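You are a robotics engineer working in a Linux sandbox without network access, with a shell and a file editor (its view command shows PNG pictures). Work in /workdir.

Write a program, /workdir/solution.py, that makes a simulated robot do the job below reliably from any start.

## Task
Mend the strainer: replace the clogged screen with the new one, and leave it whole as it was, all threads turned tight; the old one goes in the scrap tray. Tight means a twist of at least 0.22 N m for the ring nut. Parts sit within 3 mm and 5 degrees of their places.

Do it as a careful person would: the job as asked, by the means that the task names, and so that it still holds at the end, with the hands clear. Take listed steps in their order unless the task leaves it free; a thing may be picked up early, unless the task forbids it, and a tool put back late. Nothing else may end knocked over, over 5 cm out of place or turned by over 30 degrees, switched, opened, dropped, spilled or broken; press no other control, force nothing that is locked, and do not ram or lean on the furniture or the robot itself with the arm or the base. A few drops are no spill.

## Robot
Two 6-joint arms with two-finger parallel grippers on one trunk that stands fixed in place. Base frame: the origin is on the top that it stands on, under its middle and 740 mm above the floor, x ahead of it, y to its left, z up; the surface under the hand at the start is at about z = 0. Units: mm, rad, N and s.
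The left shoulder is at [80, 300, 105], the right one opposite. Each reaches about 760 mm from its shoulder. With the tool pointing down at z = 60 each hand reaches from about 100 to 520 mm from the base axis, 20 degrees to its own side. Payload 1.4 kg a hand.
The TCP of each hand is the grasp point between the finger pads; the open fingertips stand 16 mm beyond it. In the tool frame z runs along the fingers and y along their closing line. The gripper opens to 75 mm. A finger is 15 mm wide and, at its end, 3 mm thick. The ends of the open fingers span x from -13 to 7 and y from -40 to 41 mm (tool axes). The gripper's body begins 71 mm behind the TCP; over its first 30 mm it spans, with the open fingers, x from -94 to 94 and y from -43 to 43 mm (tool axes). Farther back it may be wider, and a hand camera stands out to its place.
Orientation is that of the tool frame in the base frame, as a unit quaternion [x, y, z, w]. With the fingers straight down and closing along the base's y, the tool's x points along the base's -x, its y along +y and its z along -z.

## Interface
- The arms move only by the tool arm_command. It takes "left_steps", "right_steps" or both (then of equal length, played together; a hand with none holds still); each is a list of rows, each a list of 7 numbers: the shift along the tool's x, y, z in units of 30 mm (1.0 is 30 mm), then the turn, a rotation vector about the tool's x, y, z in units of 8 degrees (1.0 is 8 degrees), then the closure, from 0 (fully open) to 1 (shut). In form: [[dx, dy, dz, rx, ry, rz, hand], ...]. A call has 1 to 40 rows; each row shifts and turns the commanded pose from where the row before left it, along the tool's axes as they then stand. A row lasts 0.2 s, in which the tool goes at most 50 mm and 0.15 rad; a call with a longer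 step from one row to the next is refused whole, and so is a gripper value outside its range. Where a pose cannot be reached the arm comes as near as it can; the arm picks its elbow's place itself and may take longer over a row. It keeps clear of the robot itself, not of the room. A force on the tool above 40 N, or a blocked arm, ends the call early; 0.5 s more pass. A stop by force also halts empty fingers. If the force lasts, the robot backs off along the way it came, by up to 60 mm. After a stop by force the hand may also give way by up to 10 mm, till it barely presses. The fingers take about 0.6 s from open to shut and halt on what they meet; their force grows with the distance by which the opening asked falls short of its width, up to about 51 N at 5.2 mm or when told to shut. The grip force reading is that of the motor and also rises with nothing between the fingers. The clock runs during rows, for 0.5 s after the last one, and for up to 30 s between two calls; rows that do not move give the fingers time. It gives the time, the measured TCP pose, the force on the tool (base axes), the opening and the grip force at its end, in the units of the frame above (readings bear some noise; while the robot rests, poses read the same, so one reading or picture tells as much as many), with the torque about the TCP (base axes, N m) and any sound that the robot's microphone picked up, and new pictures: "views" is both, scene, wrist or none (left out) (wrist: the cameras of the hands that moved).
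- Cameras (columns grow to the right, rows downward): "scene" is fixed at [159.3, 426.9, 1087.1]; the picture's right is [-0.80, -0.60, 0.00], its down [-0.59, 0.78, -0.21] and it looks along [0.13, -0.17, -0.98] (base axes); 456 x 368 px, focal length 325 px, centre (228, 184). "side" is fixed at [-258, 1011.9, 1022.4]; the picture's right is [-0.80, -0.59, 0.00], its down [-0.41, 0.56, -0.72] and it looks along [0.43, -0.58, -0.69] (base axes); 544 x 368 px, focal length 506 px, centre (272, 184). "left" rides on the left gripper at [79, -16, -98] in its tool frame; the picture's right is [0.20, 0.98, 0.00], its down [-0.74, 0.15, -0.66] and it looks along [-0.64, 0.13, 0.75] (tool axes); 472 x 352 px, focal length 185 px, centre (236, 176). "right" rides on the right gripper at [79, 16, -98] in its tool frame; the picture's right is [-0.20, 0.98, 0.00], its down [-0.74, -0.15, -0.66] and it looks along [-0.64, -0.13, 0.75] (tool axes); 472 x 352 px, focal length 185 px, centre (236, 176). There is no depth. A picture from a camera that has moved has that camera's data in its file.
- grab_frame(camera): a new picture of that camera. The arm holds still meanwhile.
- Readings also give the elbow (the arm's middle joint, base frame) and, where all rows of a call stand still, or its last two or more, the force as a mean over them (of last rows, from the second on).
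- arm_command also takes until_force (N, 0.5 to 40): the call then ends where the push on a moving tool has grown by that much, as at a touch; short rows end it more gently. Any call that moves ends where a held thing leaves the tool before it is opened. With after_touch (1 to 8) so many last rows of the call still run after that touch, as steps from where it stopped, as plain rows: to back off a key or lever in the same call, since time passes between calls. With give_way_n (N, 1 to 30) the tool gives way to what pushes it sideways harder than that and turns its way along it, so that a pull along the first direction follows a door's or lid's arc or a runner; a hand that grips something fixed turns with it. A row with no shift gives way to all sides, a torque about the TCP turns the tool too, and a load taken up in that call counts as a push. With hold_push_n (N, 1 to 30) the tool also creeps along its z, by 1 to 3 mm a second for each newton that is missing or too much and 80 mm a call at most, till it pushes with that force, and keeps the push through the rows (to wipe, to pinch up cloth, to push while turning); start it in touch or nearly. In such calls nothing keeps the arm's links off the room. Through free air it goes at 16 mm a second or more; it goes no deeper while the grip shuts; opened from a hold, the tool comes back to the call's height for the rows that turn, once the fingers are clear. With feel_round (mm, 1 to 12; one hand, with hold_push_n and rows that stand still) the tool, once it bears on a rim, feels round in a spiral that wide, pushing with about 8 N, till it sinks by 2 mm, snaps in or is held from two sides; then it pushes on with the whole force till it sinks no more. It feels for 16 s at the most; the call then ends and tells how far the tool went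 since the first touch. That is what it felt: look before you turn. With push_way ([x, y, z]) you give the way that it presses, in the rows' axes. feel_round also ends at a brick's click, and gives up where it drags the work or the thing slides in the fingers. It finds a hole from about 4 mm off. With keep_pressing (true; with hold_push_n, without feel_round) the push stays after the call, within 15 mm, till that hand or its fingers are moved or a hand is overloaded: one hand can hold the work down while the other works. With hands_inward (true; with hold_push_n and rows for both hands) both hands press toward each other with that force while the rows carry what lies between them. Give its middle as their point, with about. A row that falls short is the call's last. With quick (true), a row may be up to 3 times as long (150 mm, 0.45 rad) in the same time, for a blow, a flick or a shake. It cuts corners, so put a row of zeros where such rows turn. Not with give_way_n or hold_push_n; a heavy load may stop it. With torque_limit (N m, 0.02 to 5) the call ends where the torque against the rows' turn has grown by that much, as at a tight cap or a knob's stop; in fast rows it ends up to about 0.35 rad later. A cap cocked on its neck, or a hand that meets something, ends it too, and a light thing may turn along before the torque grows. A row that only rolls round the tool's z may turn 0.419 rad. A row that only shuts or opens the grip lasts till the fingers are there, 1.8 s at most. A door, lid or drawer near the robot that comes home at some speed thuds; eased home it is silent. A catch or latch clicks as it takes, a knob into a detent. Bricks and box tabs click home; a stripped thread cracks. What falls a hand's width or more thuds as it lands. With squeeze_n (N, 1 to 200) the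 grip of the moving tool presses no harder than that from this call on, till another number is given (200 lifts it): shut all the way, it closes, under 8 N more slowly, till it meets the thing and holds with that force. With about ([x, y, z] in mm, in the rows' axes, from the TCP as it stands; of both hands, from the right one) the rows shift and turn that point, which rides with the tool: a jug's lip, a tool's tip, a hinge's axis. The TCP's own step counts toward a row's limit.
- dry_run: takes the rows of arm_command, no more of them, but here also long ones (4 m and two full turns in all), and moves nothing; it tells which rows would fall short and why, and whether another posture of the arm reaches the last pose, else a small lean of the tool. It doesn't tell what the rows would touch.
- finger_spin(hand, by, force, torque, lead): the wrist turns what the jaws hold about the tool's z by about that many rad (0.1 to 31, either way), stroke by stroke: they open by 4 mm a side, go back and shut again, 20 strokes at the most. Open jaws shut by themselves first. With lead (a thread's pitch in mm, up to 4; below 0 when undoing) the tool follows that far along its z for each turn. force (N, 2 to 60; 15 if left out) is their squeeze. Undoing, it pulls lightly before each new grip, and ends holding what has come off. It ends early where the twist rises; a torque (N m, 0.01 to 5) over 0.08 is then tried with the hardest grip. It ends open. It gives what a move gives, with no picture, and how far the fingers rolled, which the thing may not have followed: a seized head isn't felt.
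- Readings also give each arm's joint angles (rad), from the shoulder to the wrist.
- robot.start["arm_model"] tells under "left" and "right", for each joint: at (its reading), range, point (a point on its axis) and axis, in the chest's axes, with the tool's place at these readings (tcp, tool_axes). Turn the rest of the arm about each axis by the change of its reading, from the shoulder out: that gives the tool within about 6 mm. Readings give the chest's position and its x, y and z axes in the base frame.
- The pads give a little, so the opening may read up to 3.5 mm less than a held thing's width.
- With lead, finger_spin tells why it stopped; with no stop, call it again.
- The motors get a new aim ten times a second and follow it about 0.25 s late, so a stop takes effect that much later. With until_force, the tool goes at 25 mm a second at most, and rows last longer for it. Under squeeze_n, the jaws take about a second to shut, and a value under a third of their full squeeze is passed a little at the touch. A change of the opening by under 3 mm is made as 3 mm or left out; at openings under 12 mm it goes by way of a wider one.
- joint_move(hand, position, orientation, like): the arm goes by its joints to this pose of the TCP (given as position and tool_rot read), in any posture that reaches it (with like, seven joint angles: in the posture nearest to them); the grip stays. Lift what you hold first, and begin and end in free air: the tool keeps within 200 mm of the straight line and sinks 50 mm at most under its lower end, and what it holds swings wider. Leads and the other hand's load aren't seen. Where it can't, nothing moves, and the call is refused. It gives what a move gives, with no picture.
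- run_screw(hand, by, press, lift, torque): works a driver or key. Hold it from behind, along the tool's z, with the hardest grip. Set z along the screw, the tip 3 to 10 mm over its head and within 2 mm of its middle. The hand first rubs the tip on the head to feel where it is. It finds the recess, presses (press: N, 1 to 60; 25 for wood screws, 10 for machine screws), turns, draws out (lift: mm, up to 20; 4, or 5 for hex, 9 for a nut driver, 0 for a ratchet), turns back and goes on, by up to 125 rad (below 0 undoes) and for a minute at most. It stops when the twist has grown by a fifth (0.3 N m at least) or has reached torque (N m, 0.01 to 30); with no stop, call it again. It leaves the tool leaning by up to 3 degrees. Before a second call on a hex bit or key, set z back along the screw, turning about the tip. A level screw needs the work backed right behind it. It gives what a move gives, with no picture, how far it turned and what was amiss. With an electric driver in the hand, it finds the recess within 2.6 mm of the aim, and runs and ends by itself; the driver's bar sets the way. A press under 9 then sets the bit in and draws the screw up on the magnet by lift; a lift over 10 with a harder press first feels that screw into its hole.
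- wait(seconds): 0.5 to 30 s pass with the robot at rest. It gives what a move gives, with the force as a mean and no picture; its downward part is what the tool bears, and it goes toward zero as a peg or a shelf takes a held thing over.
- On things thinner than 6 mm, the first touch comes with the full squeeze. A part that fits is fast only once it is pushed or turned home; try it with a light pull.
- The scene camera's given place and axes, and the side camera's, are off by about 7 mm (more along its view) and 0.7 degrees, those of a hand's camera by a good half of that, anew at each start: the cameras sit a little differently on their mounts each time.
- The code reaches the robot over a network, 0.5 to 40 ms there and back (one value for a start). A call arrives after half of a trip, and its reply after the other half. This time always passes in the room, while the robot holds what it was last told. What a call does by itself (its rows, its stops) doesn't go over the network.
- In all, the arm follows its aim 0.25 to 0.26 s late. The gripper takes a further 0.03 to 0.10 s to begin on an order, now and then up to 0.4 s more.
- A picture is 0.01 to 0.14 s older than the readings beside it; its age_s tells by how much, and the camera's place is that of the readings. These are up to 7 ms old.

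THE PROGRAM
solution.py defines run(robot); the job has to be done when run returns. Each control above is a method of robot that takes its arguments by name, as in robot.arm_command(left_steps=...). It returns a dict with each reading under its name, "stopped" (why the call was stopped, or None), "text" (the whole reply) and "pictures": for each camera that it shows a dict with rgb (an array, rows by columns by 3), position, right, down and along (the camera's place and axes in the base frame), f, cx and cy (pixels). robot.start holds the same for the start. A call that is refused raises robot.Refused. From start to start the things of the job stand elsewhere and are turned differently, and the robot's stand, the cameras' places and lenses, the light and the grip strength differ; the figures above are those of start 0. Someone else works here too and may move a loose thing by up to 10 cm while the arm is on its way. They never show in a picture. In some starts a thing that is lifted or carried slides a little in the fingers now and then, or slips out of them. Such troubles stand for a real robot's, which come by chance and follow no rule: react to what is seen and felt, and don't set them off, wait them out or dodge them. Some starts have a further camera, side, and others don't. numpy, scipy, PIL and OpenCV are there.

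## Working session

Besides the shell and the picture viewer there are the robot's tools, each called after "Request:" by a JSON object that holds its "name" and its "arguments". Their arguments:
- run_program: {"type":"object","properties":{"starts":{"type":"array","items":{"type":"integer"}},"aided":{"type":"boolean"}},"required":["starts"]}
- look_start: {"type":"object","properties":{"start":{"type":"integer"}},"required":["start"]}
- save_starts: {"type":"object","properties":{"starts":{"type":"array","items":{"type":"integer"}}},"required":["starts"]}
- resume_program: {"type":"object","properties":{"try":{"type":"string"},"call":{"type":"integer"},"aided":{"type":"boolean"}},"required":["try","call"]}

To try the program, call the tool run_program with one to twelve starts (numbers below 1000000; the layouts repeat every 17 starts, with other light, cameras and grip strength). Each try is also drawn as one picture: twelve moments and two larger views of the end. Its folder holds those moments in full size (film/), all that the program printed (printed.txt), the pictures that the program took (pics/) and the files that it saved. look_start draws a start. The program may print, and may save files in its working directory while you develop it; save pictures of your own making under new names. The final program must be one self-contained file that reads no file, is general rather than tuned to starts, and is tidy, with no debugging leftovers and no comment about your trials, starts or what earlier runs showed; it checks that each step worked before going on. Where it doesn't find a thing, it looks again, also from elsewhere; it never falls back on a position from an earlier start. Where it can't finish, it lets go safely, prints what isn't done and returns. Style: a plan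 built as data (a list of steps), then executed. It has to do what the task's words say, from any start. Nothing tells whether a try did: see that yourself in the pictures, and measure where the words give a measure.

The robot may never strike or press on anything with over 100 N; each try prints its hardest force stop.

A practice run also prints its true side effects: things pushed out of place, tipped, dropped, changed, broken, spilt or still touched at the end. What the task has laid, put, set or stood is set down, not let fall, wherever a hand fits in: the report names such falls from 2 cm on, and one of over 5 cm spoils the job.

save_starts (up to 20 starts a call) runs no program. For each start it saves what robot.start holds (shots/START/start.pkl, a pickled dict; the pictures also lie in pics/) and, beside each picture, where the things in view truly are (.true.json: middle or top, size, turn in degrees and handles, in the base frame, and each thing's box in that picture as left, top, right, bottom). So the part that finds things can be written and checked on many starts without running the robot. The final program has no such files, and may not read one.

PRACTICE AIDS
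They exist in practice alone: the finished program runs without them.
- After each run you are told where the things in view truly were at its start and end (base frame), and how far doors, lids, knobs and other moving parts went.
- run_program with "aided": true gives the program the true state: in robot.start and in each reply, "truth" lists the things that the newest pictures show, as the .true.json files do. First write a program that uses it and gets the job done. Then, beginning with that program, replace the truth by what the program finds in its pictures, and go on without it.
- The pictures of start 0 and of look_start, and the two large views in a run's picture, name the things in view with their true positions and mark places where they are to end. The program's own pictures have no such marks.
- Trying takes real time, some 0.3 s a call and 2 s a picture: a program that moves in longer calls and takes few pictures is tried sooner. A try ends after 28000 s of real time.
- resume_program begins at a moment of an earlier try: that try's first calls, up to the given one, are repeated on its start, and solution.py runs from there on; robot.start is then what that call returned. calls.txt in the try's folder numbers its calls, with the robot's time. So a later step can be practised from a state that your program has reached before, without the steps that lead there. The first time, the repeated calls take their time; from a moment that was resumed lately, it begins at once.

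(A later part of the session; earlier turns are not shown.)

```bash
cd /workdir; ls; cd dev; ls; wc -l head.py core.py parts.py calib.py find.py arm.py job.py debug.py; cat build.sh
```

```text
__pycache__
dev
pics
runs
shots
solution.py
start0
view
__pycache__
arm.py
base.py
build.sh
calib.py
core.py
core_old.py
debug.py
e1.py
e2.py
e3.py
e4.py
e5.py
e6.py
e7.py
e8.py
find.py
fing.py
fing2.py
fit0.pkl
fit0.py
fit1.py
fit2.pkl
fit2.py
fit3.py
hand.py
head.py
job.py
kin.py
lib.py
parts.py
replay.py
t_cal.py
vw.py
   42 head.py
  188 core.py
  102 parts.py
   76 calib.py
   87 find.py
  115 arm.py
  605 job.py
   77 debug.py
 1292 total
#!/bin/bash
# ./build.sh [debug [RUNDIR N]]
cd /workdir/dev
cat head.py core.py parts.py calib.py find.py arm.py job.py > lib.py
cp lib.py ../solution.py
if [ "$1" ]; then cat debug.py >> ../solution.py; fi
if [ "$2" ]; then echo "REPLAY = ('$2', $3)" >> ../solution.py; fi
python -m py_compile ../solution.py && wc -l lib.py
```

```bash
cd /workdir/dev; cat head.py core.py parts.py calib.py
```

```text
"""Mend the strainer: undo the nut, swap the screen, refit the bowl and turn the nut tight.

The overhead camera finds the things. The hand's camera then measures the arm against the
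strainer's plate, and measures each part before it is gripped and before it is fitted.
Units are mm, rad, N and N m.
"""
from collections import namedtuple

import cv2
import numpy as np
from scipy.spatial.transform import Rotation

UP = np.array([0.0, 0.0, 1.0])
LEVEL = np.array([1.0, 1.0, 0.0])

PLATE = np.array([85.0, 48.0, 10.0])    # half length, half width, height
TRAY = np.array([85.0, 60.0, 40.0])
PIPE_Z, NECK_TOP = 27.0, 64.0
NUT_R, NUT_H, PITCH = 29.0, 20.0, 2.5
NUT_TOP, NUT_LOOSE = 72.0, 80.0         # the nut's top when it is home, and on the start of its thread
TIGHT = 0.4                             # twist to reach, beyond the wrist's friction
SWING = 1.1                             # the wrist's stroke on the nut, to either side

# grip: height above its foot at which a part is held; seat: height of its foot in the strainer;
# profiles: its coloured outline; hang: how far that lies below the foot when the part is lifted.
Part = namedtuple("Part", "name colour width length grip seat profiles hang")
TUBE = ((0, 0), (12.3, 0), (13.8, 1.5), (13.8, 12)), ((13.8, 66), (13.8, 76.5), (12.3, 78), (0, 78))
NUT = ((0, 0), (28.5, 0), (NUT_R, 0.5), (NUT_R, 19), (28, NUT_H), (20.7, NUT_H)),
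BOWL = Part("bowl", "red", 40.5, 71.0, 51.0, 58.0, NUT, 6.0)
OLD_SCREEN = Part("clogged screen", "dark", 28.0, 78.0, 59.0, 44.0, TUBE, 0.0)
NEW_SCREEN = Part("new screen", "blue", 28.0, 78.0, 59.0, 44.0, TUBE, 0.0)

# Straight pieces of the open fingers' outline as the left camera sees them (tool frame).
FINGER_EDGES = np.array([
    [[-1.4, -37.5, 13.9], [-25.3, -37.5, -19.7]], [[11.2, -43.0, -13.6], [9.7, -40.5, 6.6]],
    [[3.3, -57.0, -31.9], [12.9, -44.0, -22.2]], [[-31.6, 37.5, -19.3], [-5.7, 37.5, 14.9]],
    [[7.4, 40.5, 10.6], [9.1, 42.5, -10.7]], [[9.9, 43.5, -17.7], [7.6, 54.0, -35.4]]])
FULL_OPENING = 75.0


class Trouble(Exception):
    """A step didn't work; it may be tried again."""


# ---------------------------------------------------------------- geometry

def turn(v):
    """Rotation matrices for rotation vectors."""
    return Rotation.from_rotvec(v).as_matrix()


def turn_between(a, b):
    """Rotation vector, in outer axes, that takes orientation b to a."""
    return Rotation.from_matrix(a @ np.swapaxes(b, -1, -2)).as_rotvec()


def unit(v):
    return v / (np.linalg.norm(v, axis=-1, keepdims=True) + 1e-12)


def apply(R, v):
    return np.einsum("...ij,...j->...i", R, v)


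def tool_axes(heading, lean, roll=0.0):
    """Tool pointing down, leaning outward along the heading, then rolled about the vertical."""
    return turn(UP * (heading + roll)) @ turn([0, -lean, 0]) @ np.diag([-1.0, 1.0, -1.0])


class Chain:
    """The arm's nominal kinematics."""

    def __init__(self, start, side):
        m = start["arm_model"][side]
        self.used = [i for i, a in enumerate(m["axis"]) if np.linalg.norm(a) > 0.5]
        chest, origin = np.array(start["chest axes"], float).T, np.array(start["chest position"], float)
        self.at, self.limits = np.array(m["at"])[self.used], np.array(m["range"])[self.used]
        self.points = np.array(m["point"])[self.used] @ chest.T + origin
        self.axes = unit(np.array(m["axis"])[self.used] @ chest.T)
        self.tcp = chest @ m["tcp"] + origin
        self.tool = Rotation.from_matrix(chest @ np.array(m["tool_axes"]).T).as_matrix()
        self.base = self.points[0] * [1, 1, 0]

    def forward(self, q):
        """TCP, tool axes, joint points and joint axes for one posture or a stack of them."""
        steps = turn(((q - self.at)[..., None] * self.axes).reshape(-1, 3)).reshape(q.shape + (3, 3))
        R, t, points, axes = np.eye(3), np.zeros(q.shape[:-1] + (3,)), [], []
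        for i, (point, axis) in enumerate(zip(self.points, self.axes)):
            points.append(R @ point + t)
            R = R @ steps[..., i, :, :]
            t = points[-1] - R @ point
            axes.append(R @ axis)
        return R @ self.tcp + t, R @ self.tool, np.stack(points, -2), np.stack(axes, -2)

    def inverse(self, p, R, q=None):
        """Joint angles for a pose, and their least distance from the limits (below 0: out of reach)."""
        if q is None:
            d = p - self.base
            q = self.at.copy()
            q[0] += np.arctan2(d[1], d[0]) * self.axes[0, 2]
        for _ in range(40):
            tcp, tool, points, axes = self.forward(q)
            miss = np.r_[p - tcp, 200 * turn_between(R, tool)]
            if np.linalg.norm(miss) < 0.05:
                return q, np.minimum(q - self.limits[:, 0], self.limits[:, 1] - q).min()
            J = np.vstack([np.cross(axes, tcp - points).T, 200 * axes.T])
            step = np.linalg.solve(J.T @ J + 4 * np.eye(6), J.T @ miss)
            q = q + step * min(1, 0.4 / np.abs(step).max())
        return q, -1.0


# ---------------------------------------------------------------- pictures

class View:
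    """A picture with the pose of its camera."""

    def __init__(self, picture, R=None, t=None):
        self.picture = picture
        self.rgb = picture["rgb"].astype(np.float32)
        self.f, self.centre = picture["f"], np.array([picture["cx"], picture["cy"]])
        given = np.c_[picture["right"], picture["down"], picture["along"]]
        self.R = Rotation.from_matrix(given).as_matrix() if R is None else R
        self.t = np.array(picture["position"], float) if t is None else t

    def project(self, X, nudge=None):
        """Pixels of points; nudge turns (per 200 mm) and shifts the camera first."""
        R, t = self.nudged(nudge) if nudge is not None else (self.R, self.t)
        Y = (X - t) @ R
        return self.centre + self.f * Y[..., :2] / np.maximum(Y[..., 2:], 1.0)

    def nudged(self, nudge):
        return turn(nudge[:3] / 200) @ self.R, self.t + nudge[3:]

    def rays(self, uv):
        xy = (np.asarray(uv, float) - self.centre) / self.f
        return np.concatenate([xy, np.ones_like(xy[..., :1])], -1) @ self.R.T

    def at_height(self, uv, z):
        d = self.rays(uv)
        return self.t + d * (z - self.t[2]) / np.minimum(d[..., 2:], -1e-3)

    def normals(self, X, tangent):
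        """Pixels of outline points and their outward normals; tangents run anticlockwise as seen."""
        uv = self.project(X)
        d = unit(self.project(X + tangent) - uv)
        return uv, np.c_[-d[:, 1], d[:, 0]]


def sample(image, uv):
    """Bilinear samples at an (n, m, 2) array of pixel places; NaN outside the picture."""
    uv = (uv - 0.5).astype(np.float32)
    return cv2.remap(image, uv[..., 0], uv[..., 1], cv2.INTER_LINEAR,
                     borderMode=cv2.BORDER_CONSTANT, borderValue=[np.nan] * 4)


def warmth(c):
    return (c[..., 0] - c[..., 2]) / (c.sum(-1) + 20)


def redness(c):
    return (c[..., 0] - c[..., 1]) / (c.sum(-1) + 20)


# Each kind of outline: a mix of colours that falls across it, and a test of the colours inside and outside.
OUTLINES = {
    "plate": ((0.3, 0.3, 0.4), lambda a, b: (warmth(b) - warmth(a) > 0.025) & (a[..., 2] > 1.08 * b[..., 2]) & (a.sum(-1) > 170) & (b.sum(-1) > 110)),
    "red": ((1.0, -1.0, 0), lambda a, b: (redness(a) > 0.15) & (redness(a) - redness(b) > 0.08)),
    "blue": ((-1.0, 0, 1.0), lambda a, b: (warmth(a) < -0.06) & (warmth(b) - warmth(a) > 0.08)),
    "dark": ((-1.0, 0, 0), lambda a, b: b[..., 0] > 1.4 * a[..., 0] + 5),
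}


def find_edges(view, kind, uv, normal, reach, gap=3.0):
    """Search along the normals for the outline; gives its places and which of them were found."""
    mix, test = OUTLINES[kind]
    pad = int(gap * 4)
    s = np.arange(-reach * 4 - pad, reach * 4 + pad + 1) / 4
    along = np.c_[-normal[:, 1], normal[:, 0]]
    colours = sum(sample(view.rgb, (uv + k * along)[:, None] + s[:, None] * normal[:, None]) for k in (-1, 0, 1)) / 3
    level = colours @ np.array(mix, np.float32)
    fall = np.nan_to_num(level[:, pad - 4:-pad - 4] - level[:, pad + 4:4 - pad])
    s = s[pad:-pad]
    score = fall * test(colours[:, :-2 * pad], colours[:, 2 * pad:]) * (1 - 0.3 * (s / reach) ** 2)
    best = score.argmax(1)
    rows = np.arange(len(uv))
    peak = fall[rows, best]
    weight = np.maximum(0, fall - 0.6 * peak[:, None]) * (np.abs(s - s[best, None]) < 1.7)
    found = (score[rows, best] > 4) & (best > 1) & (best < len(s) - 2) & (peak > 0.9 * (fall * (weight > 0)).max(1))
    offset = (weight * s).sum(1) / (weight.sum(1) + 1e-9)
    return uv + offset[:, None] * normal, found


def fit_outline(view, outline, pixels, x, prior, reaches):
    """Fit parameters x so that an outline meets the edges in the picture.

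    outline(x) gives (kind, key, pixels, normals, weight) groups, pixels(x, key) a group's pixels for
    other parameters, prior(x) further residuals. Gives x, its information matrix, and the count
    and share of the points that agree, by kind.
    """
    for reach in reaches:
        groups = []
        for kind, key, uv, normal, weight in outline(x):
            if len(uv):
                seen = np.isfinite(sample(view.rgb, uv[:, None] + np.array([-4, 4])[:, None] * normal[:, None])).all((1, 2))
                edge, found = find_edges(view, kind, uv, normal, reach)
                groups.append((kind, key, edge, normal, weight * found, seen))

        def misses(y):
            return [((pixels(y, key) - edge) * normal).sum(1) for _, key, edge, normal, _, _ in groups]

        weights = np.concatenate([g[4] for g in groups] + [[]])
        for _ in range(4):
            miss = np.concatenate(misses(x) + [[]])
            w = weights / np.sqrt(1 + (miss / (0.25 * reach)) ** 2) / max(1.0, reach / 3)
            total = lambda y: np.r_[w * np.concatenate(misses(y) + [[]]), prior(y)]
            r = total(x)
            J = np.array([(total(x + 0.01 * e) - r) / 0.01 for e in np.eye(len(x))]).T
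            x = x - np.linalg.solve(J.T @ J, J.T @ r)
    agree = {}
    for (kind, _, _, _, weight, seen), miss in zip(groups, misses(x)):
        agree[kind] = agree.get(kind, 0) + np.array([((weight > 0) & (np.abs(miss) < 1.0)).sum(), seen.sum()])
    return x, J[:len(w)].T @ J[:len(w)], {k: (n, n / max(m, 1)) for k, (n, m) in agree.items()}


def hidden(X, eye, centre, axis, radius, low, high):
    """Which points lie behind a cylinder."""
    d = unit(eye - X)
    P = X + np.arange(3, 200, 3.0)[:, None, None] * d - centre
    h = P @ axis
    return ((h > low) & (h < high) & ((P ** 2).sum(-1) - h ** 2 < radius ** 2)).any(0)


def frame_of(axis):
    """Axes whose z is the given one."""
    x = unit(np.cross(np.eye(3)[np.abs(axis).argmin()], axis))
    return np.c_[x, np.cross(axis, x), axis]


def rim_points(eye, profiles, count=48):
    """Visible outline of a round part in its own axes: points and tangents.

    A profile is a coloured band, listed as (radius, height) from its lower end up. Where
    it doesn't end on the axis, it borders on another colour; a hole at the top holds the bowl.
    """
    a = (np.arange(count) + 0.5) * 2 * np.pi / count
    out = np.c_[np.cos(a), np.sin(a), 0 * a]
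    points, tangents, outward = [], [], []
    for profile in profiles:
        corners = np.array(profile, float)
        faces = unit(np.diff(corners, axis=0))
        lit = [(out @ eye - r) * dz - (eye[2] - z) * dr > 0 for (r, z), (dr, dz) in zip(corners, faces)]
        for k, (r, z) in enumerate(corners):
            if k == 0 or k == len(faces):
                seen, (dr, dz) = lit[k and -1] & (r > 0), faces[-1] if k else -faces[0]
            else:
                seen, (dr, dz) = lit[k - 1] != lit[k], faces[k - 1] - faces[k]
            points.append(out[seen] * r + UP * z)
            tangents.append(np.cross(UP, out[seen]))
            outward.append(out[seen] * dr + UP * dz)
            if k and r == corners[k - 1, 0] and np.hypot(*eye[:2]) > r:
                for way in (-1, 1):
                    side = turn(UP * way * np.arccos(r / np.hypot(*eye[:2]))) @ unit(eye * [1, 1, 0])
                    points.append(side * r + np.outer(np.linspace(corners[k - 1, 1], z, 5)[1:-1], UP))
                    tangents.append(np.tile(UP, (3, 1)))
                    outward.append(np.tile(side, (3, 1)))
    X, T, out = np.vstack(points), np.vstack(tangents), np.vstack(outward)
    T = T * np.sign((np.cross(out, T) * (eye - X)).sum(1, keepdims=True))
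    radius, top = profiles[-1][-1]
    free = ~hidden(X, eye, np.zeros(3), UP, radius, top, top + 57)
    return X[free], T[free]


def fit_part(view, kind, profiles, foot, axis, prior, reaches=(8, 4, 2)):
    """Fit a round part's foot and axis to its outline; prior(foot, axis) gives further residuals."""
    frame = frame_of(axis)
    pose = lambda x: (foot + x[:3], frame @ turn([x[3] / 50, x[4] / 50, 0]))

    def outline(x):
        p, R = pose(x)
        X, T = rim_points((view.t - p) @ R, profiles)
        return [(kind, X, *view.normals(p + X @ R.T, T @ R.T), 1.0)]

    def pixels(x, X):
        p, R = pose(x)
        return view.project(p + X @ R.T)

    x, info, agree = fit_outline(view, outline, pixels, np.zeros(5), lambda x: prior(pose(x)[0], pose(x)[1][:, 2]), reaches)
    return pose(x)[0], pose(x)[1][:, 2], agree.get(kind, (0, 0.0))


def plate_outline(centre, yaw):
    along, across = turn(UP * yaw)[:, :2].T
    points, tangents = [], []
    for out, a, b in [(along, *PLATE[:2]), (-along, *PLATE[:2]), (across, *PLATE[1::-1]), (-across, *PLATE[1::-1])]:
        s = np.linspace(4 - b, b - 4, int(b / 2.2))
        points.append(centre + out * a + np.outer(s, np.cross(UP, out)) + UP * PLATE[2])
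        tangents.append(np.tile(np.cross(UP, out), (len(s), 1)))
    return np.vstack(points), np.vstack(tangents)


def fit_camera(view, centre, yaw, height, nut_top, covariance, reaches, start=None):
    """How the camera must be nudged to see the strainer where the picture has it."""
    whiten = np.linalg.inv(np.linalg.cholesky(covariance))
    X, T = plate_outline(centre, yaw)
    pipe = turn(UP * yaw)[:, 0]

    def outline(x):
        seen = View(view.picture, *view.nudged(x))
        free = ~(hidden(X, seen.t, centre, UP, 31, 0, min(height, 80)) | hidden(X, seen.t, centre, UP, 23, 0, height)
                 | hidden(X, seen.t, centre + UP * PIPE_Z, pipe, 12, -84, 84) | hidden(X, seen.t, centre + UP * PIPE_Z, pipe, 19, -52, 52))
        groups = [("plate", X[free], *seen.normals(X[free], T[free]), 1.0)]
        if nut_top:
            foot = centre + UP * (nut_top - NUT_H)
            P, tangent = rim_points(seen.t - foot, BOWL.profiles)
            groups.append(("red", P + foot, *seen.normals(P + foot, tangent), 0.7))
        return groups

    x = np.zeros(6) if start is None else start
    return fit_outline(view, outline, lambda y, P: view.project(P, y), x, lambda y: whiten @ y, reaches)


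def fit_mount(view, side, gap):
    """The camera's place in the tool frame, from the outline of the open fingers."""
    edges = FINGER_EDGES if side == "left" else FINGER_EDGES[:, ::-1] * [1, -1, 1]
    edges = edges + np.sign(edges) * [0, (gap - 75) / 2, 0]
    share = np.linspace(0, 1, 8)[:, None]
    X = (edges[:, :1] * (1 - share) + edges[:, 1:] * share).reshape(-1, 3)
    T = np.repeat(unit(edges[:, 0] - edges[:, 1]), 8, 0)
    pixels = lambda y, _: view.project(X - y)
    outline = lambda y: [("dark", None, *view.normals(X - y, T), 1.0)]
    x, _, agree = fit_outline(view, outline, pixels, np.zeros(3), lambda y: y / 8, (13, 7, 3, 2))
    return view.t + x, agree["dark"][1]


# ---------------------------------------------------------------- calibration

class Calibration:
    """Where the tool truly is for given readings, learnt from views of the strainer."""

    # joint zeros, joint gains, sag under gravity (degrees); base turn and shift; camera turn and shift
    SPREAD = np.r_[[3.0] * 6, 1.5, 0.5, 0.5, 1.0, 0.5, 0.3, 0.5, 0.5, 0.5, 0.8, 0.8, 1.5, 15, 15, 6, [0.5] * 3, [0.5] * 3]
    SCATTER = np.diag(np.r_[[0.6] * 3, [0.4] * 3] ** 2)

    def __init__(self, chain, mount_R, mount_t):
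        self.chain, self.mount_R, self.mount_t = chain, mount_R, mount_t
        self.x = np.zeros(len(self.SPREAD))
        self.covariance = np.eye(len(self.x))
        self.views = []
        self.local = None

    def modelled(self, x, q, p, R):
        x = x * self.SPREAD
        tcp, tool, points, _ = self.chain.forward(q)
        reach = np.linalg.norm((points - self.chain.base)[..., :2], axis=-1)
        sag = (np.linalg.norm((tcp - self.chain.base)[..., :2], axis=-1)[..., None] - reach) / 100
        slip = x[:6] + x[6:12] * (q - self.chain.at) + sag * np.r_[0, x[12:15], 0, 0]
        true_tcp, true_tool, _, _ = self.chain.forward(q + np.radians(slip))
        base = turn(np.radians(x[15:18]))
        p = (p + true_tcp - tcp - self.chain.base) @ base.T + self.chain.base + x[18:21]
        return p, base @ true_tool @ np.swapaxes(tool, -1, -2) @ R

    def mount(self, x=None):
        x = (self.x if x is None else x) * self.SPREAD
        return turn(np.radians(x[21:24])) @ self.mount_R, self.mount_t + x[24:27]

    def camera(self, x, q, p, R):
        p, R = self.modelled(x, q, p, R)
        mount_R, mount_t = self.mount(x)
        return R @ mount_R, p + R @ mount_t

    def true_pose(self, q, p, R):
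        p, R = self.modelled(self.x, q, p, R)
        if self.local is not None:
            near, shift, twist = self.local
            share = np.exp(-np.sum((q - near) ** 2) / 0.6 ** 2)
            p, R = p + share * shift, turn(share * twist) @ R
        return p, R

    def doubt(self, q, p, R):
        """Covariance of the nudge that the camera may need in this posture."""
        R0, t0 = self.camera(self.x, q, p, R)
        moved = [self.camera(self.x + 0.01 * e, q, p, R) for e in np.eye(len(self.x))]
        J = np.array([np.r_[200 * turn_between(Ri, R0), ti - t0] / 0.01 for Ri, ti in moved]).T
        return J @ self.covariance @ J.T + 4 * self.SCATTER

    def learn(self, q, p, R, camera_R, camera_t, information):
        # the tool's own scatter is about its TCP, not about the camera
        lever = np.eye(6)
        lever[3:, :3] = np.cross(R @ self.mount_t, np.eye(3)) / 200
        scatter = lever @ self.SCATTER @ lever.T
        noise = np.linalg.inv(information + 1e-4 * np.eye(6)) + scatter
        self.views.append((q, p, R, camera_R, camera_t, np.linalg.inv(np.linalg.cholesky(noise))))
        qs, ps, Rs, seen_R, seen_t, whiten = (np.array(v) for v in zip(*self.views))

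        def misses(x):
            Rc, tc = self.camera(x, qs, ps, Rs)
            return np.c_[200 * turn_between(seen_R, Rc), seen_t - tc]

        for _ in range(3):
            w = 1 / np.sqrt(1 + (apply(whiten, misses(self.x)) ** 2).sum(1) / 25)
            w = np.maximum(w, 0.5) if len(self.views) < 4 else w
            total = lambda x: np.r_[(w[:, None] * apply(whiten, misses(x))).ravel(), x]
            r = total(self.x)
            J = np.array([(total(self.x + 0.001 * e) - r) / 0.001 for e in np.eye(len(self.x))]).T
            self.covariance = np.linalg.inv(J.T @ J)
            self.x = self.x - self.covariance @ J.T @ r
        left = np.linalg.solve(lever, scatter @ np.linalg.solve(noise, misses(self.x)[-1]))
        self.local = q, left[3:], left[:3] / 200
```

```bash
cd /workdir/dev; cat find.py arm.py debug.py
```

```text
# ---------------------------------------------------------------- finding things by their colours

def blobs(mask, least, most=1e9):
    """Centres of the connected patches within these sizes, largest first."""
    _, _, stats, centres = cv2.connectedComponentsWithStats(mask.astype(np.uint8))
    sizes = stats[:, cv2.CC_STAT_AREA]
    return [centres[k] + 0.5 for k in np.argsort(-sizes) if k and least <= sizes[k] <= most]


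def opened(mask, size):
    return cv2.morphologyEx(mask.astype(np.uint8), cv2.MORPH_OPEN, np.ones((size, size), np.uint8)) > 0


class Colours:
    """What each pixel of a view shows, judged against the wood of the table top."""

    def __init__(self, view):
        c = cv2.GaussianBlur(view.rgb, (0, 0), 0.8)
        warm, red, bright = warmth(c), redness(c), c.sum(-1)
        wood = (warm > 0.1) & (red < 0.17) & (bright > 100)
        wood = wood if wood.any() else ~wood
        wood &= warm > 0.75 * np.percentile(warm[wood], 70)
        warm0, red0, bright0 = (np.median(v[wood]) for v in (warm, red, bright))
        self.red = (red > red0 + 0.1) & (c[..., 1] - c[..., 2] < 0.12 * bright)
        self.blue = (warm < warm0 - 0.3) & (bright > 0.15 * bright0)
        self.yellow = (warm > warm0 + 0.075) & (c[..., 1] - c[..., 2] > 0.17 * bright)
        self.table = (np.abs(warm - warm0) < 0.07) & (np.abs(red - red0) < 0.04) & (bright > 0.4 * bright0)
        self.pale = (warm < warm0 - 0.08) & (bright > 0.65 * bright0) & ~self.blue & ~self.red
        self.dark = (bright < 0.55 * bright0) & ~self.table & ~self.red & ~self.blue & ~self.yellow


def flatten(view, mask, centre, yaw, half, step):
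    """A mask as it falls on the level plane through centre: the grid's points and their values."""
    s = np.arange(-(half // step), half // step + 1) * step
    X = centre + np.stack([*np.meshgrid(s, s, indexing="ij"), np.zeros((len(s), len(s)))], -1) @ turn(UP * yaw).T
    return X, np.nan_to_num(sample(mask.astype(np.float32), view.project(X)))


def box_mean(values, half, step):
    size = 2 * np.round(np.array(half) / step).astype(int) + 1
    return cv2.blur(values, (int(size[1]), int(size[0])), borderType=cv2.BORDER_CONSTANT)


def find_strainer(view):
    """A red nut between two dark pipes, on a pale plate on the bare top: (score, centre, yaw)."""
    colours, best = Colours(view), (0.0, None, None)
    area = (view.f / view.t[2]) ** 2
    inner, outer = PLATE[:2], PLATE[:2] + 15
    share = inner.prod() / outer.prod()
    for uv in blobs(colours.red, 250 * area, 6000 * area):
        guess = view.at_height(uv, NUT_TOP - 6) * [1, 1, 0] + UP * PLATE[2]
        for yaw in np.radians(np.arange(-180, 0, 2)):
            X, plate = flatten(view, colours.pale - 2.0 * colours.table, guess, yaw, 126, 3)
            _, table = flatten(view, colours.table, guess, yaw, 126, 3)
            _, dark = flatten(view, colours.dark, guess + UP * (PIPE_Z - PLATE[2]), yaw, 126, 3)
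            around = (box_mean(table, outer, 3) - share * box_mean(table, inner, 3)) / (1 - share)
            pipes = (81 * box_mean(dark, (81, 9), 3) - 36 * box_mean(dark, (36, 9), 3)) / 45
            score = (box_mean(plate, inner, 3) + around + pipes) * (np.linalg.norm(X - guess, axis=-1) < 24)
            k = np.unravel_index(score.argmax(), score.shape)
            if score[k] > best[0]:
                best = (float(score[k]), X[k] * [1, 1, 0], yaw)
    return best


def find_tray(view, near=None):
    """The yellow tray, which may be partly hidden: (score, centre, yaw)."""
    colours, best = Colours(view), (0.0, None, None)
    yellow = opened(colours.yellow, 3)
    patches = blobs(yellow, 60)
    if not patches:
        return best
    guess = view.at_height(patches[0], TRAY[2] / 2) if near is None else near
    rows, columns = np.nonzero(yellow)
    close = np.linalg.norm((view.at_height(np.c_[columns, rows], TRAY[2] / 2) - guess)[:, :2], axis=1) < 220
    if not close.any():
        return best
    hull = cv2.fillConvexPoly(np.zeros(yellow.shape, np.uint8), cv2.convexHull(np.c_[columns, rows][close].astype(np.int32)), 1) > 0
    evidence = np.where(hull, 1.0, -1.0 * colours.table)
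    for yaw in np.radians(np.arange(-180, 0, 5)):
        levels = [flatten(view, evidence, guess * [1, 1, 0] + UP * z, yaw, 220, 4) for z in (4, TRAY[2])]
        score = box_mean((levels[0][1] + levels[1][1]) / 2, TRAY[:2], 4)
        k = np.unravel_index(score.argmax(), score.shape)
        if score[k] > best[0]:
            best = (float(score[k]), levels[0][0][k] * [1, 1, 0], yaw)
    return best


# ---------------------------------------------------------------- the arm

def hand_points(opening):
    """Points on the outside of the fingers and of the gripper's body (tool frame)."""
    g = opening / 2
    lines = [[(-8, g + 3, 16), (-32, g + 3, -20), (-40, g + 3, -60)], [(4, g + 3, 16), (12, g + 8, -20), (10, g + 30, -45)],
             [(-4, g, 16), (-4, g, -20), (-4, g + 30, -60)], [(-94, 0, -71), (-94, 43, -71), (0, 43, -71), (94, 43, -71), (94, 0, -71)]]
    X = np.vstack([np.linspace(a, b, 6) for line in lines for a, b in zip(line, line[1:])])
    return np.vstack([X, X * [1, -1, 1]])


class Hand:
    """One arm, moved in true coordinates."""

    def __init__(self, robot, side):
        self.robot, self.side = robot, side
        self.chain = Chain(robot.start, side)
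        self.reply = robot.start
        _, self.aim_p, self.aim_R = self.reading()
        self.closure = 0.0
        view = View(robot.start["pictures"][side])
        self.calibration = Calibration(self.chain, self.aim_R.T @ view.R, self.aim_R.T @ (view.t - self.aim_p))

    def read(self, name):
        return self.reply[f"{self.side}_{name}"]

    def reading(self):
        return (np.array(self.read("joint angles"))[self.chain.used], np.array(self.read("position"), float),
                Rotation.from_quat(self.read("tool_rot")).as_matrix())

    def pose(self):
        return self.calibration.true_pose(*self.reading())

    def heading(self, P):
        return np.arctan2(*(P - self.chain.base)[1::-1])

    def radius(self, P):
        return np.linalg.norm((P - self.chain.base)[..., :2], axis=-1)

    def axes_at(self, P, lean, roll=0.0):
        return tool_axes(self.heading(P), lean, roll)

    def aim_for(self, P, R):
        """The reading at which the tool truly has this pose, and the joints' distance from their limits."""
        p, r, q = P, R, None
        for _ in range(3):
            q, margin = self.chain.inverse(p, r, q)
            true_p, true_R = self.calibration.true_pose(q, p, r)
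            p, r = p + P - true_p, R @ true_R.T @ r
        return p, r, margin

    def reaches(self, P, R):
        return self.aim_for(P, R)[2] > 0.06

    def play(self, aims, rest=0, **options):
        """Command these poses, a row for each; gives why the arm was stopped, or None."""
        rows = []
        for p, R in aims:
            twist = Rotation.from_matrix(self.aim_R.T @ R).as_rotvec()
            count = int(np.ceil(max(np.linalg.norm(p - self.aim_p) / 48, np.linalg.norm(twist) / 0.145, 1)))
            for k in range(count):
                shift = (self.aim_R @ turn(twist * k / count)).T @ (p - self.aim_p) / count
                rows.append([*(shift / 30).tolist(), *(twist / count / np.radians(8)).tolist(), self.closure])
            self.aim_p, self.aim_R = p, R
        rows += [[0.0] * 6 + [self.closure]] * rest
        for first in range(0, len(rows), 40):
            self.reply = self.robot.arm_command(**{self.side + "_steps": rows[first:first + 40]}, **options)
            if self.reply["stopped"]:
                _, self.aim_p, self.aim_R = self.reading()
                return self.reply["stopped"]
        return None

    def follow(self, poses, rest=1, **options):
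        return self.play([self.aim_for(P, R)[:2] for P, R in poses], rest, **options)

    def line(self, P, R, step=25.0):
        """Poses along the straight way to a pose."""
        P0, R0 = self.pose()
        twist = turn_between(R, R0)
        count = int(np.ceil(max(np.linalg.norm(P - P0) / step, np.linalg.norm(twist) / 0.12, 1)))
        return [(P0 + (P - P0) * k, turn(twist * k) @ R0) for k in np.arange(1, count + 1) / count]

    def nudge(self, shift, twist=(0, 0, 0), rest=1, **options):
        """Move the command by a step, whatever the tool's place."""
        count = int(np.linalg.norm(shift) // 8) + 1
        return self.play([(self.aim_p + k * shift, turn(k * np.array(twist)) @ self.aim_R)
                          for k in np.arange(1, count + 1) / count], rest, **options)

    def settle(self, P, R, within=1.0):
        """Take up the lag of the soft joints."""
        for _ in range(4):
            p, r = self.pose()
            miss, twist = P - p, turn_between(R, r)
            if np.linalg.norm(miss * [1, 1, 0.5]) < within and np.linalg.norm(twist) < 0.015:
                break
            self.nudge(0.8 * miss * min(1, 8 / np.linalg.norm(miss)), 0.7 * twist, rest=0)

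    def open(self, opening=FULL_OPENING):
        self.closure = float(1 - opening / FULL_OPENING)
        self.play([], rest=1)

    def shut(self, squeeze):
        self.closure = 1.0
        self.play([], rest=1, squeeze_n=squeeze)
        return self.read("finger_gap")

    def placed(self, picture):
        P, R = self.pose()
        mount_R, mount_t = self.calibration.mount()
        return View(picture, R @ mount_R, P + R @ mount_t)

    def look(self):
        return self.placed(self.robot.grab_frame(camera=self.side)["pictures"][self.side])


# ---- development logging (not part of the final program)
import pickle, functools, traceback, time
np.set_printoptions(suppress=True, linewidth=250, precision=1)
LOG = []
_out = open("log.txt", "w")
_depth = [0]
def log(*a):
    print(" " * _depth[0] + " ".join(str(x) for x in a), file=_out, flush=True)
def _fmt(x):
    if isinstance(x, Part): return x.name
    if isinstance(x, Place): return "%s%s%s" % (x.kind, x.foot, np.degrees(x.axis))
    if isinstance(x, View): return "view"
    if isinstance(x, np.ndarray): return str(x) if x.ndim == 1 else "R"
    if isinstance(x, (float, np.floating)): return "%.2f" % x
    if isinstance(x, (tuple, list)): return "(" + ",".join(_fmt(v) for v in x[:8]) + ")"
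    if isinstance(x, dict): return "{" + ",".join("%s:%s" % (_fmt(k), _fmt(v)) for k, v in x.items()) + "}"
    if isinstance(x, Hand): return x.side
    return str(x)
def _brief(r):
    return " ".join("%s%s y%s t%s" % (o["name"][:4], [int(v) for v in o["centre"]], int(o["yaw"]), o["tilt"]) for o in r.get("truth", []) if "centre" in o and o["name"] not in ("leaflet",))
JOB = []
def _wrap(name):
    f = getattr(Job, name)
    @functools.wraps(f)
    def g(self, *a, **k):
        JOB[:] = [self]; before = dict(self.places)
        log(">", name, *map(_fmt, a)); _depth[0] += 1
        try:
            r = f(self, *a, **k)
        except Trouble as e:
            log("! Trouble", e); raise
        finally:
            _depth[0] -= 1
        ch = {p: v for p, v in self.places.items() if before.get(p) is not v}
        if r is not None or ch: log("<", name, _fmt(r), _fmt(ch) if ch else "")
        return r
    setattr(Job, name, g)
for _n in list(vars(Job)):
    if callable(getattr(Job, _n)) and _n not in ("__init__", "held", "obstacles", "body", "gaps", "clearance", "check_hold", "go", "move", "overheads", "overhead", "nut_pose", "stroke", "twist", "holding_pose", "can_serve", "foot_height", "grip_nut", "patches") and not _n.startswith("_"):
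        _wrap(_n)
PLAN[:] = [(n, getattr(Job, s.__name__), a) for n, s, a in PLAN]
_fc, _fp = fit_camera, fit_part
def fit_camera(*a, **k):
    r = _fc(*a, **k); log("  cam", r[0], _fmt(r[2])); return r
def fit_part(*a, **k):
    r = _fp(*a, **k); log("  part", r[0], np.degrees(r[1]), _fmt(r[2])); return r
class Recorder:
    def __init__(self, robot, fed=()):
        self.robot, self.start, self.Refused, self.fed = robot, robot.start, robot.Refused, list(fed)
    def __getattr__(self, name):
        def call(**k):
            r = self.fed.pop(0) if self.fed else dict(getattr(self.robot, name)(**k))
            LOG.append((name, {a: b for a, b in k.items() if "steps" not in a}, None, r))
            if name == "grab_frame":
                log(len(LOG), "look", k["camera"], _brief(r))
            elif JOB:
                H = [h for h in JOB[0].hands if h.side + "_steps" in k][0]; old, H.reply = H.reply, r
                P, R = H.pose(); q, p, _ = H.reading(); H.reply = old
                log(len(LOG), "t%.0f" % r["clock"], "n%d" % len(k[H.side + "_steps"]), "P", P, "lag", p - H.aim_p, "F", r[H.side + "_force"], "Tz", r[H.side + "_ft_torque"][2], "gap", r[H.side + "_finger_gap"], r["stopped"] or "",
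                    *[l for l in r["text"].split("\n") if not l.startswith(("left_", "right_", "clock", "chest", "left joints", "right joints", "taken", "stopped"))])
            return r
        return call
_run = run
REPLAY = None
def run(robot):
    rec = Recorder(robot)
    if REPLAY:
        start, L = pickle.load(open("/workdir/runs/%s/log.pkl" % REPLAY[0], "rb"))
        rec.start, rec.fed = start, [l[3] for l in L[:REPLAY[1]]]
    try:
        _run(rec)
    except Exception:
        log(traceback.format_exc()); print(traceback.format_exc()[-600:])
    finally:
        pickle.dump((dict(rec.start), LOG), open("log.pkl", "wb"))
```

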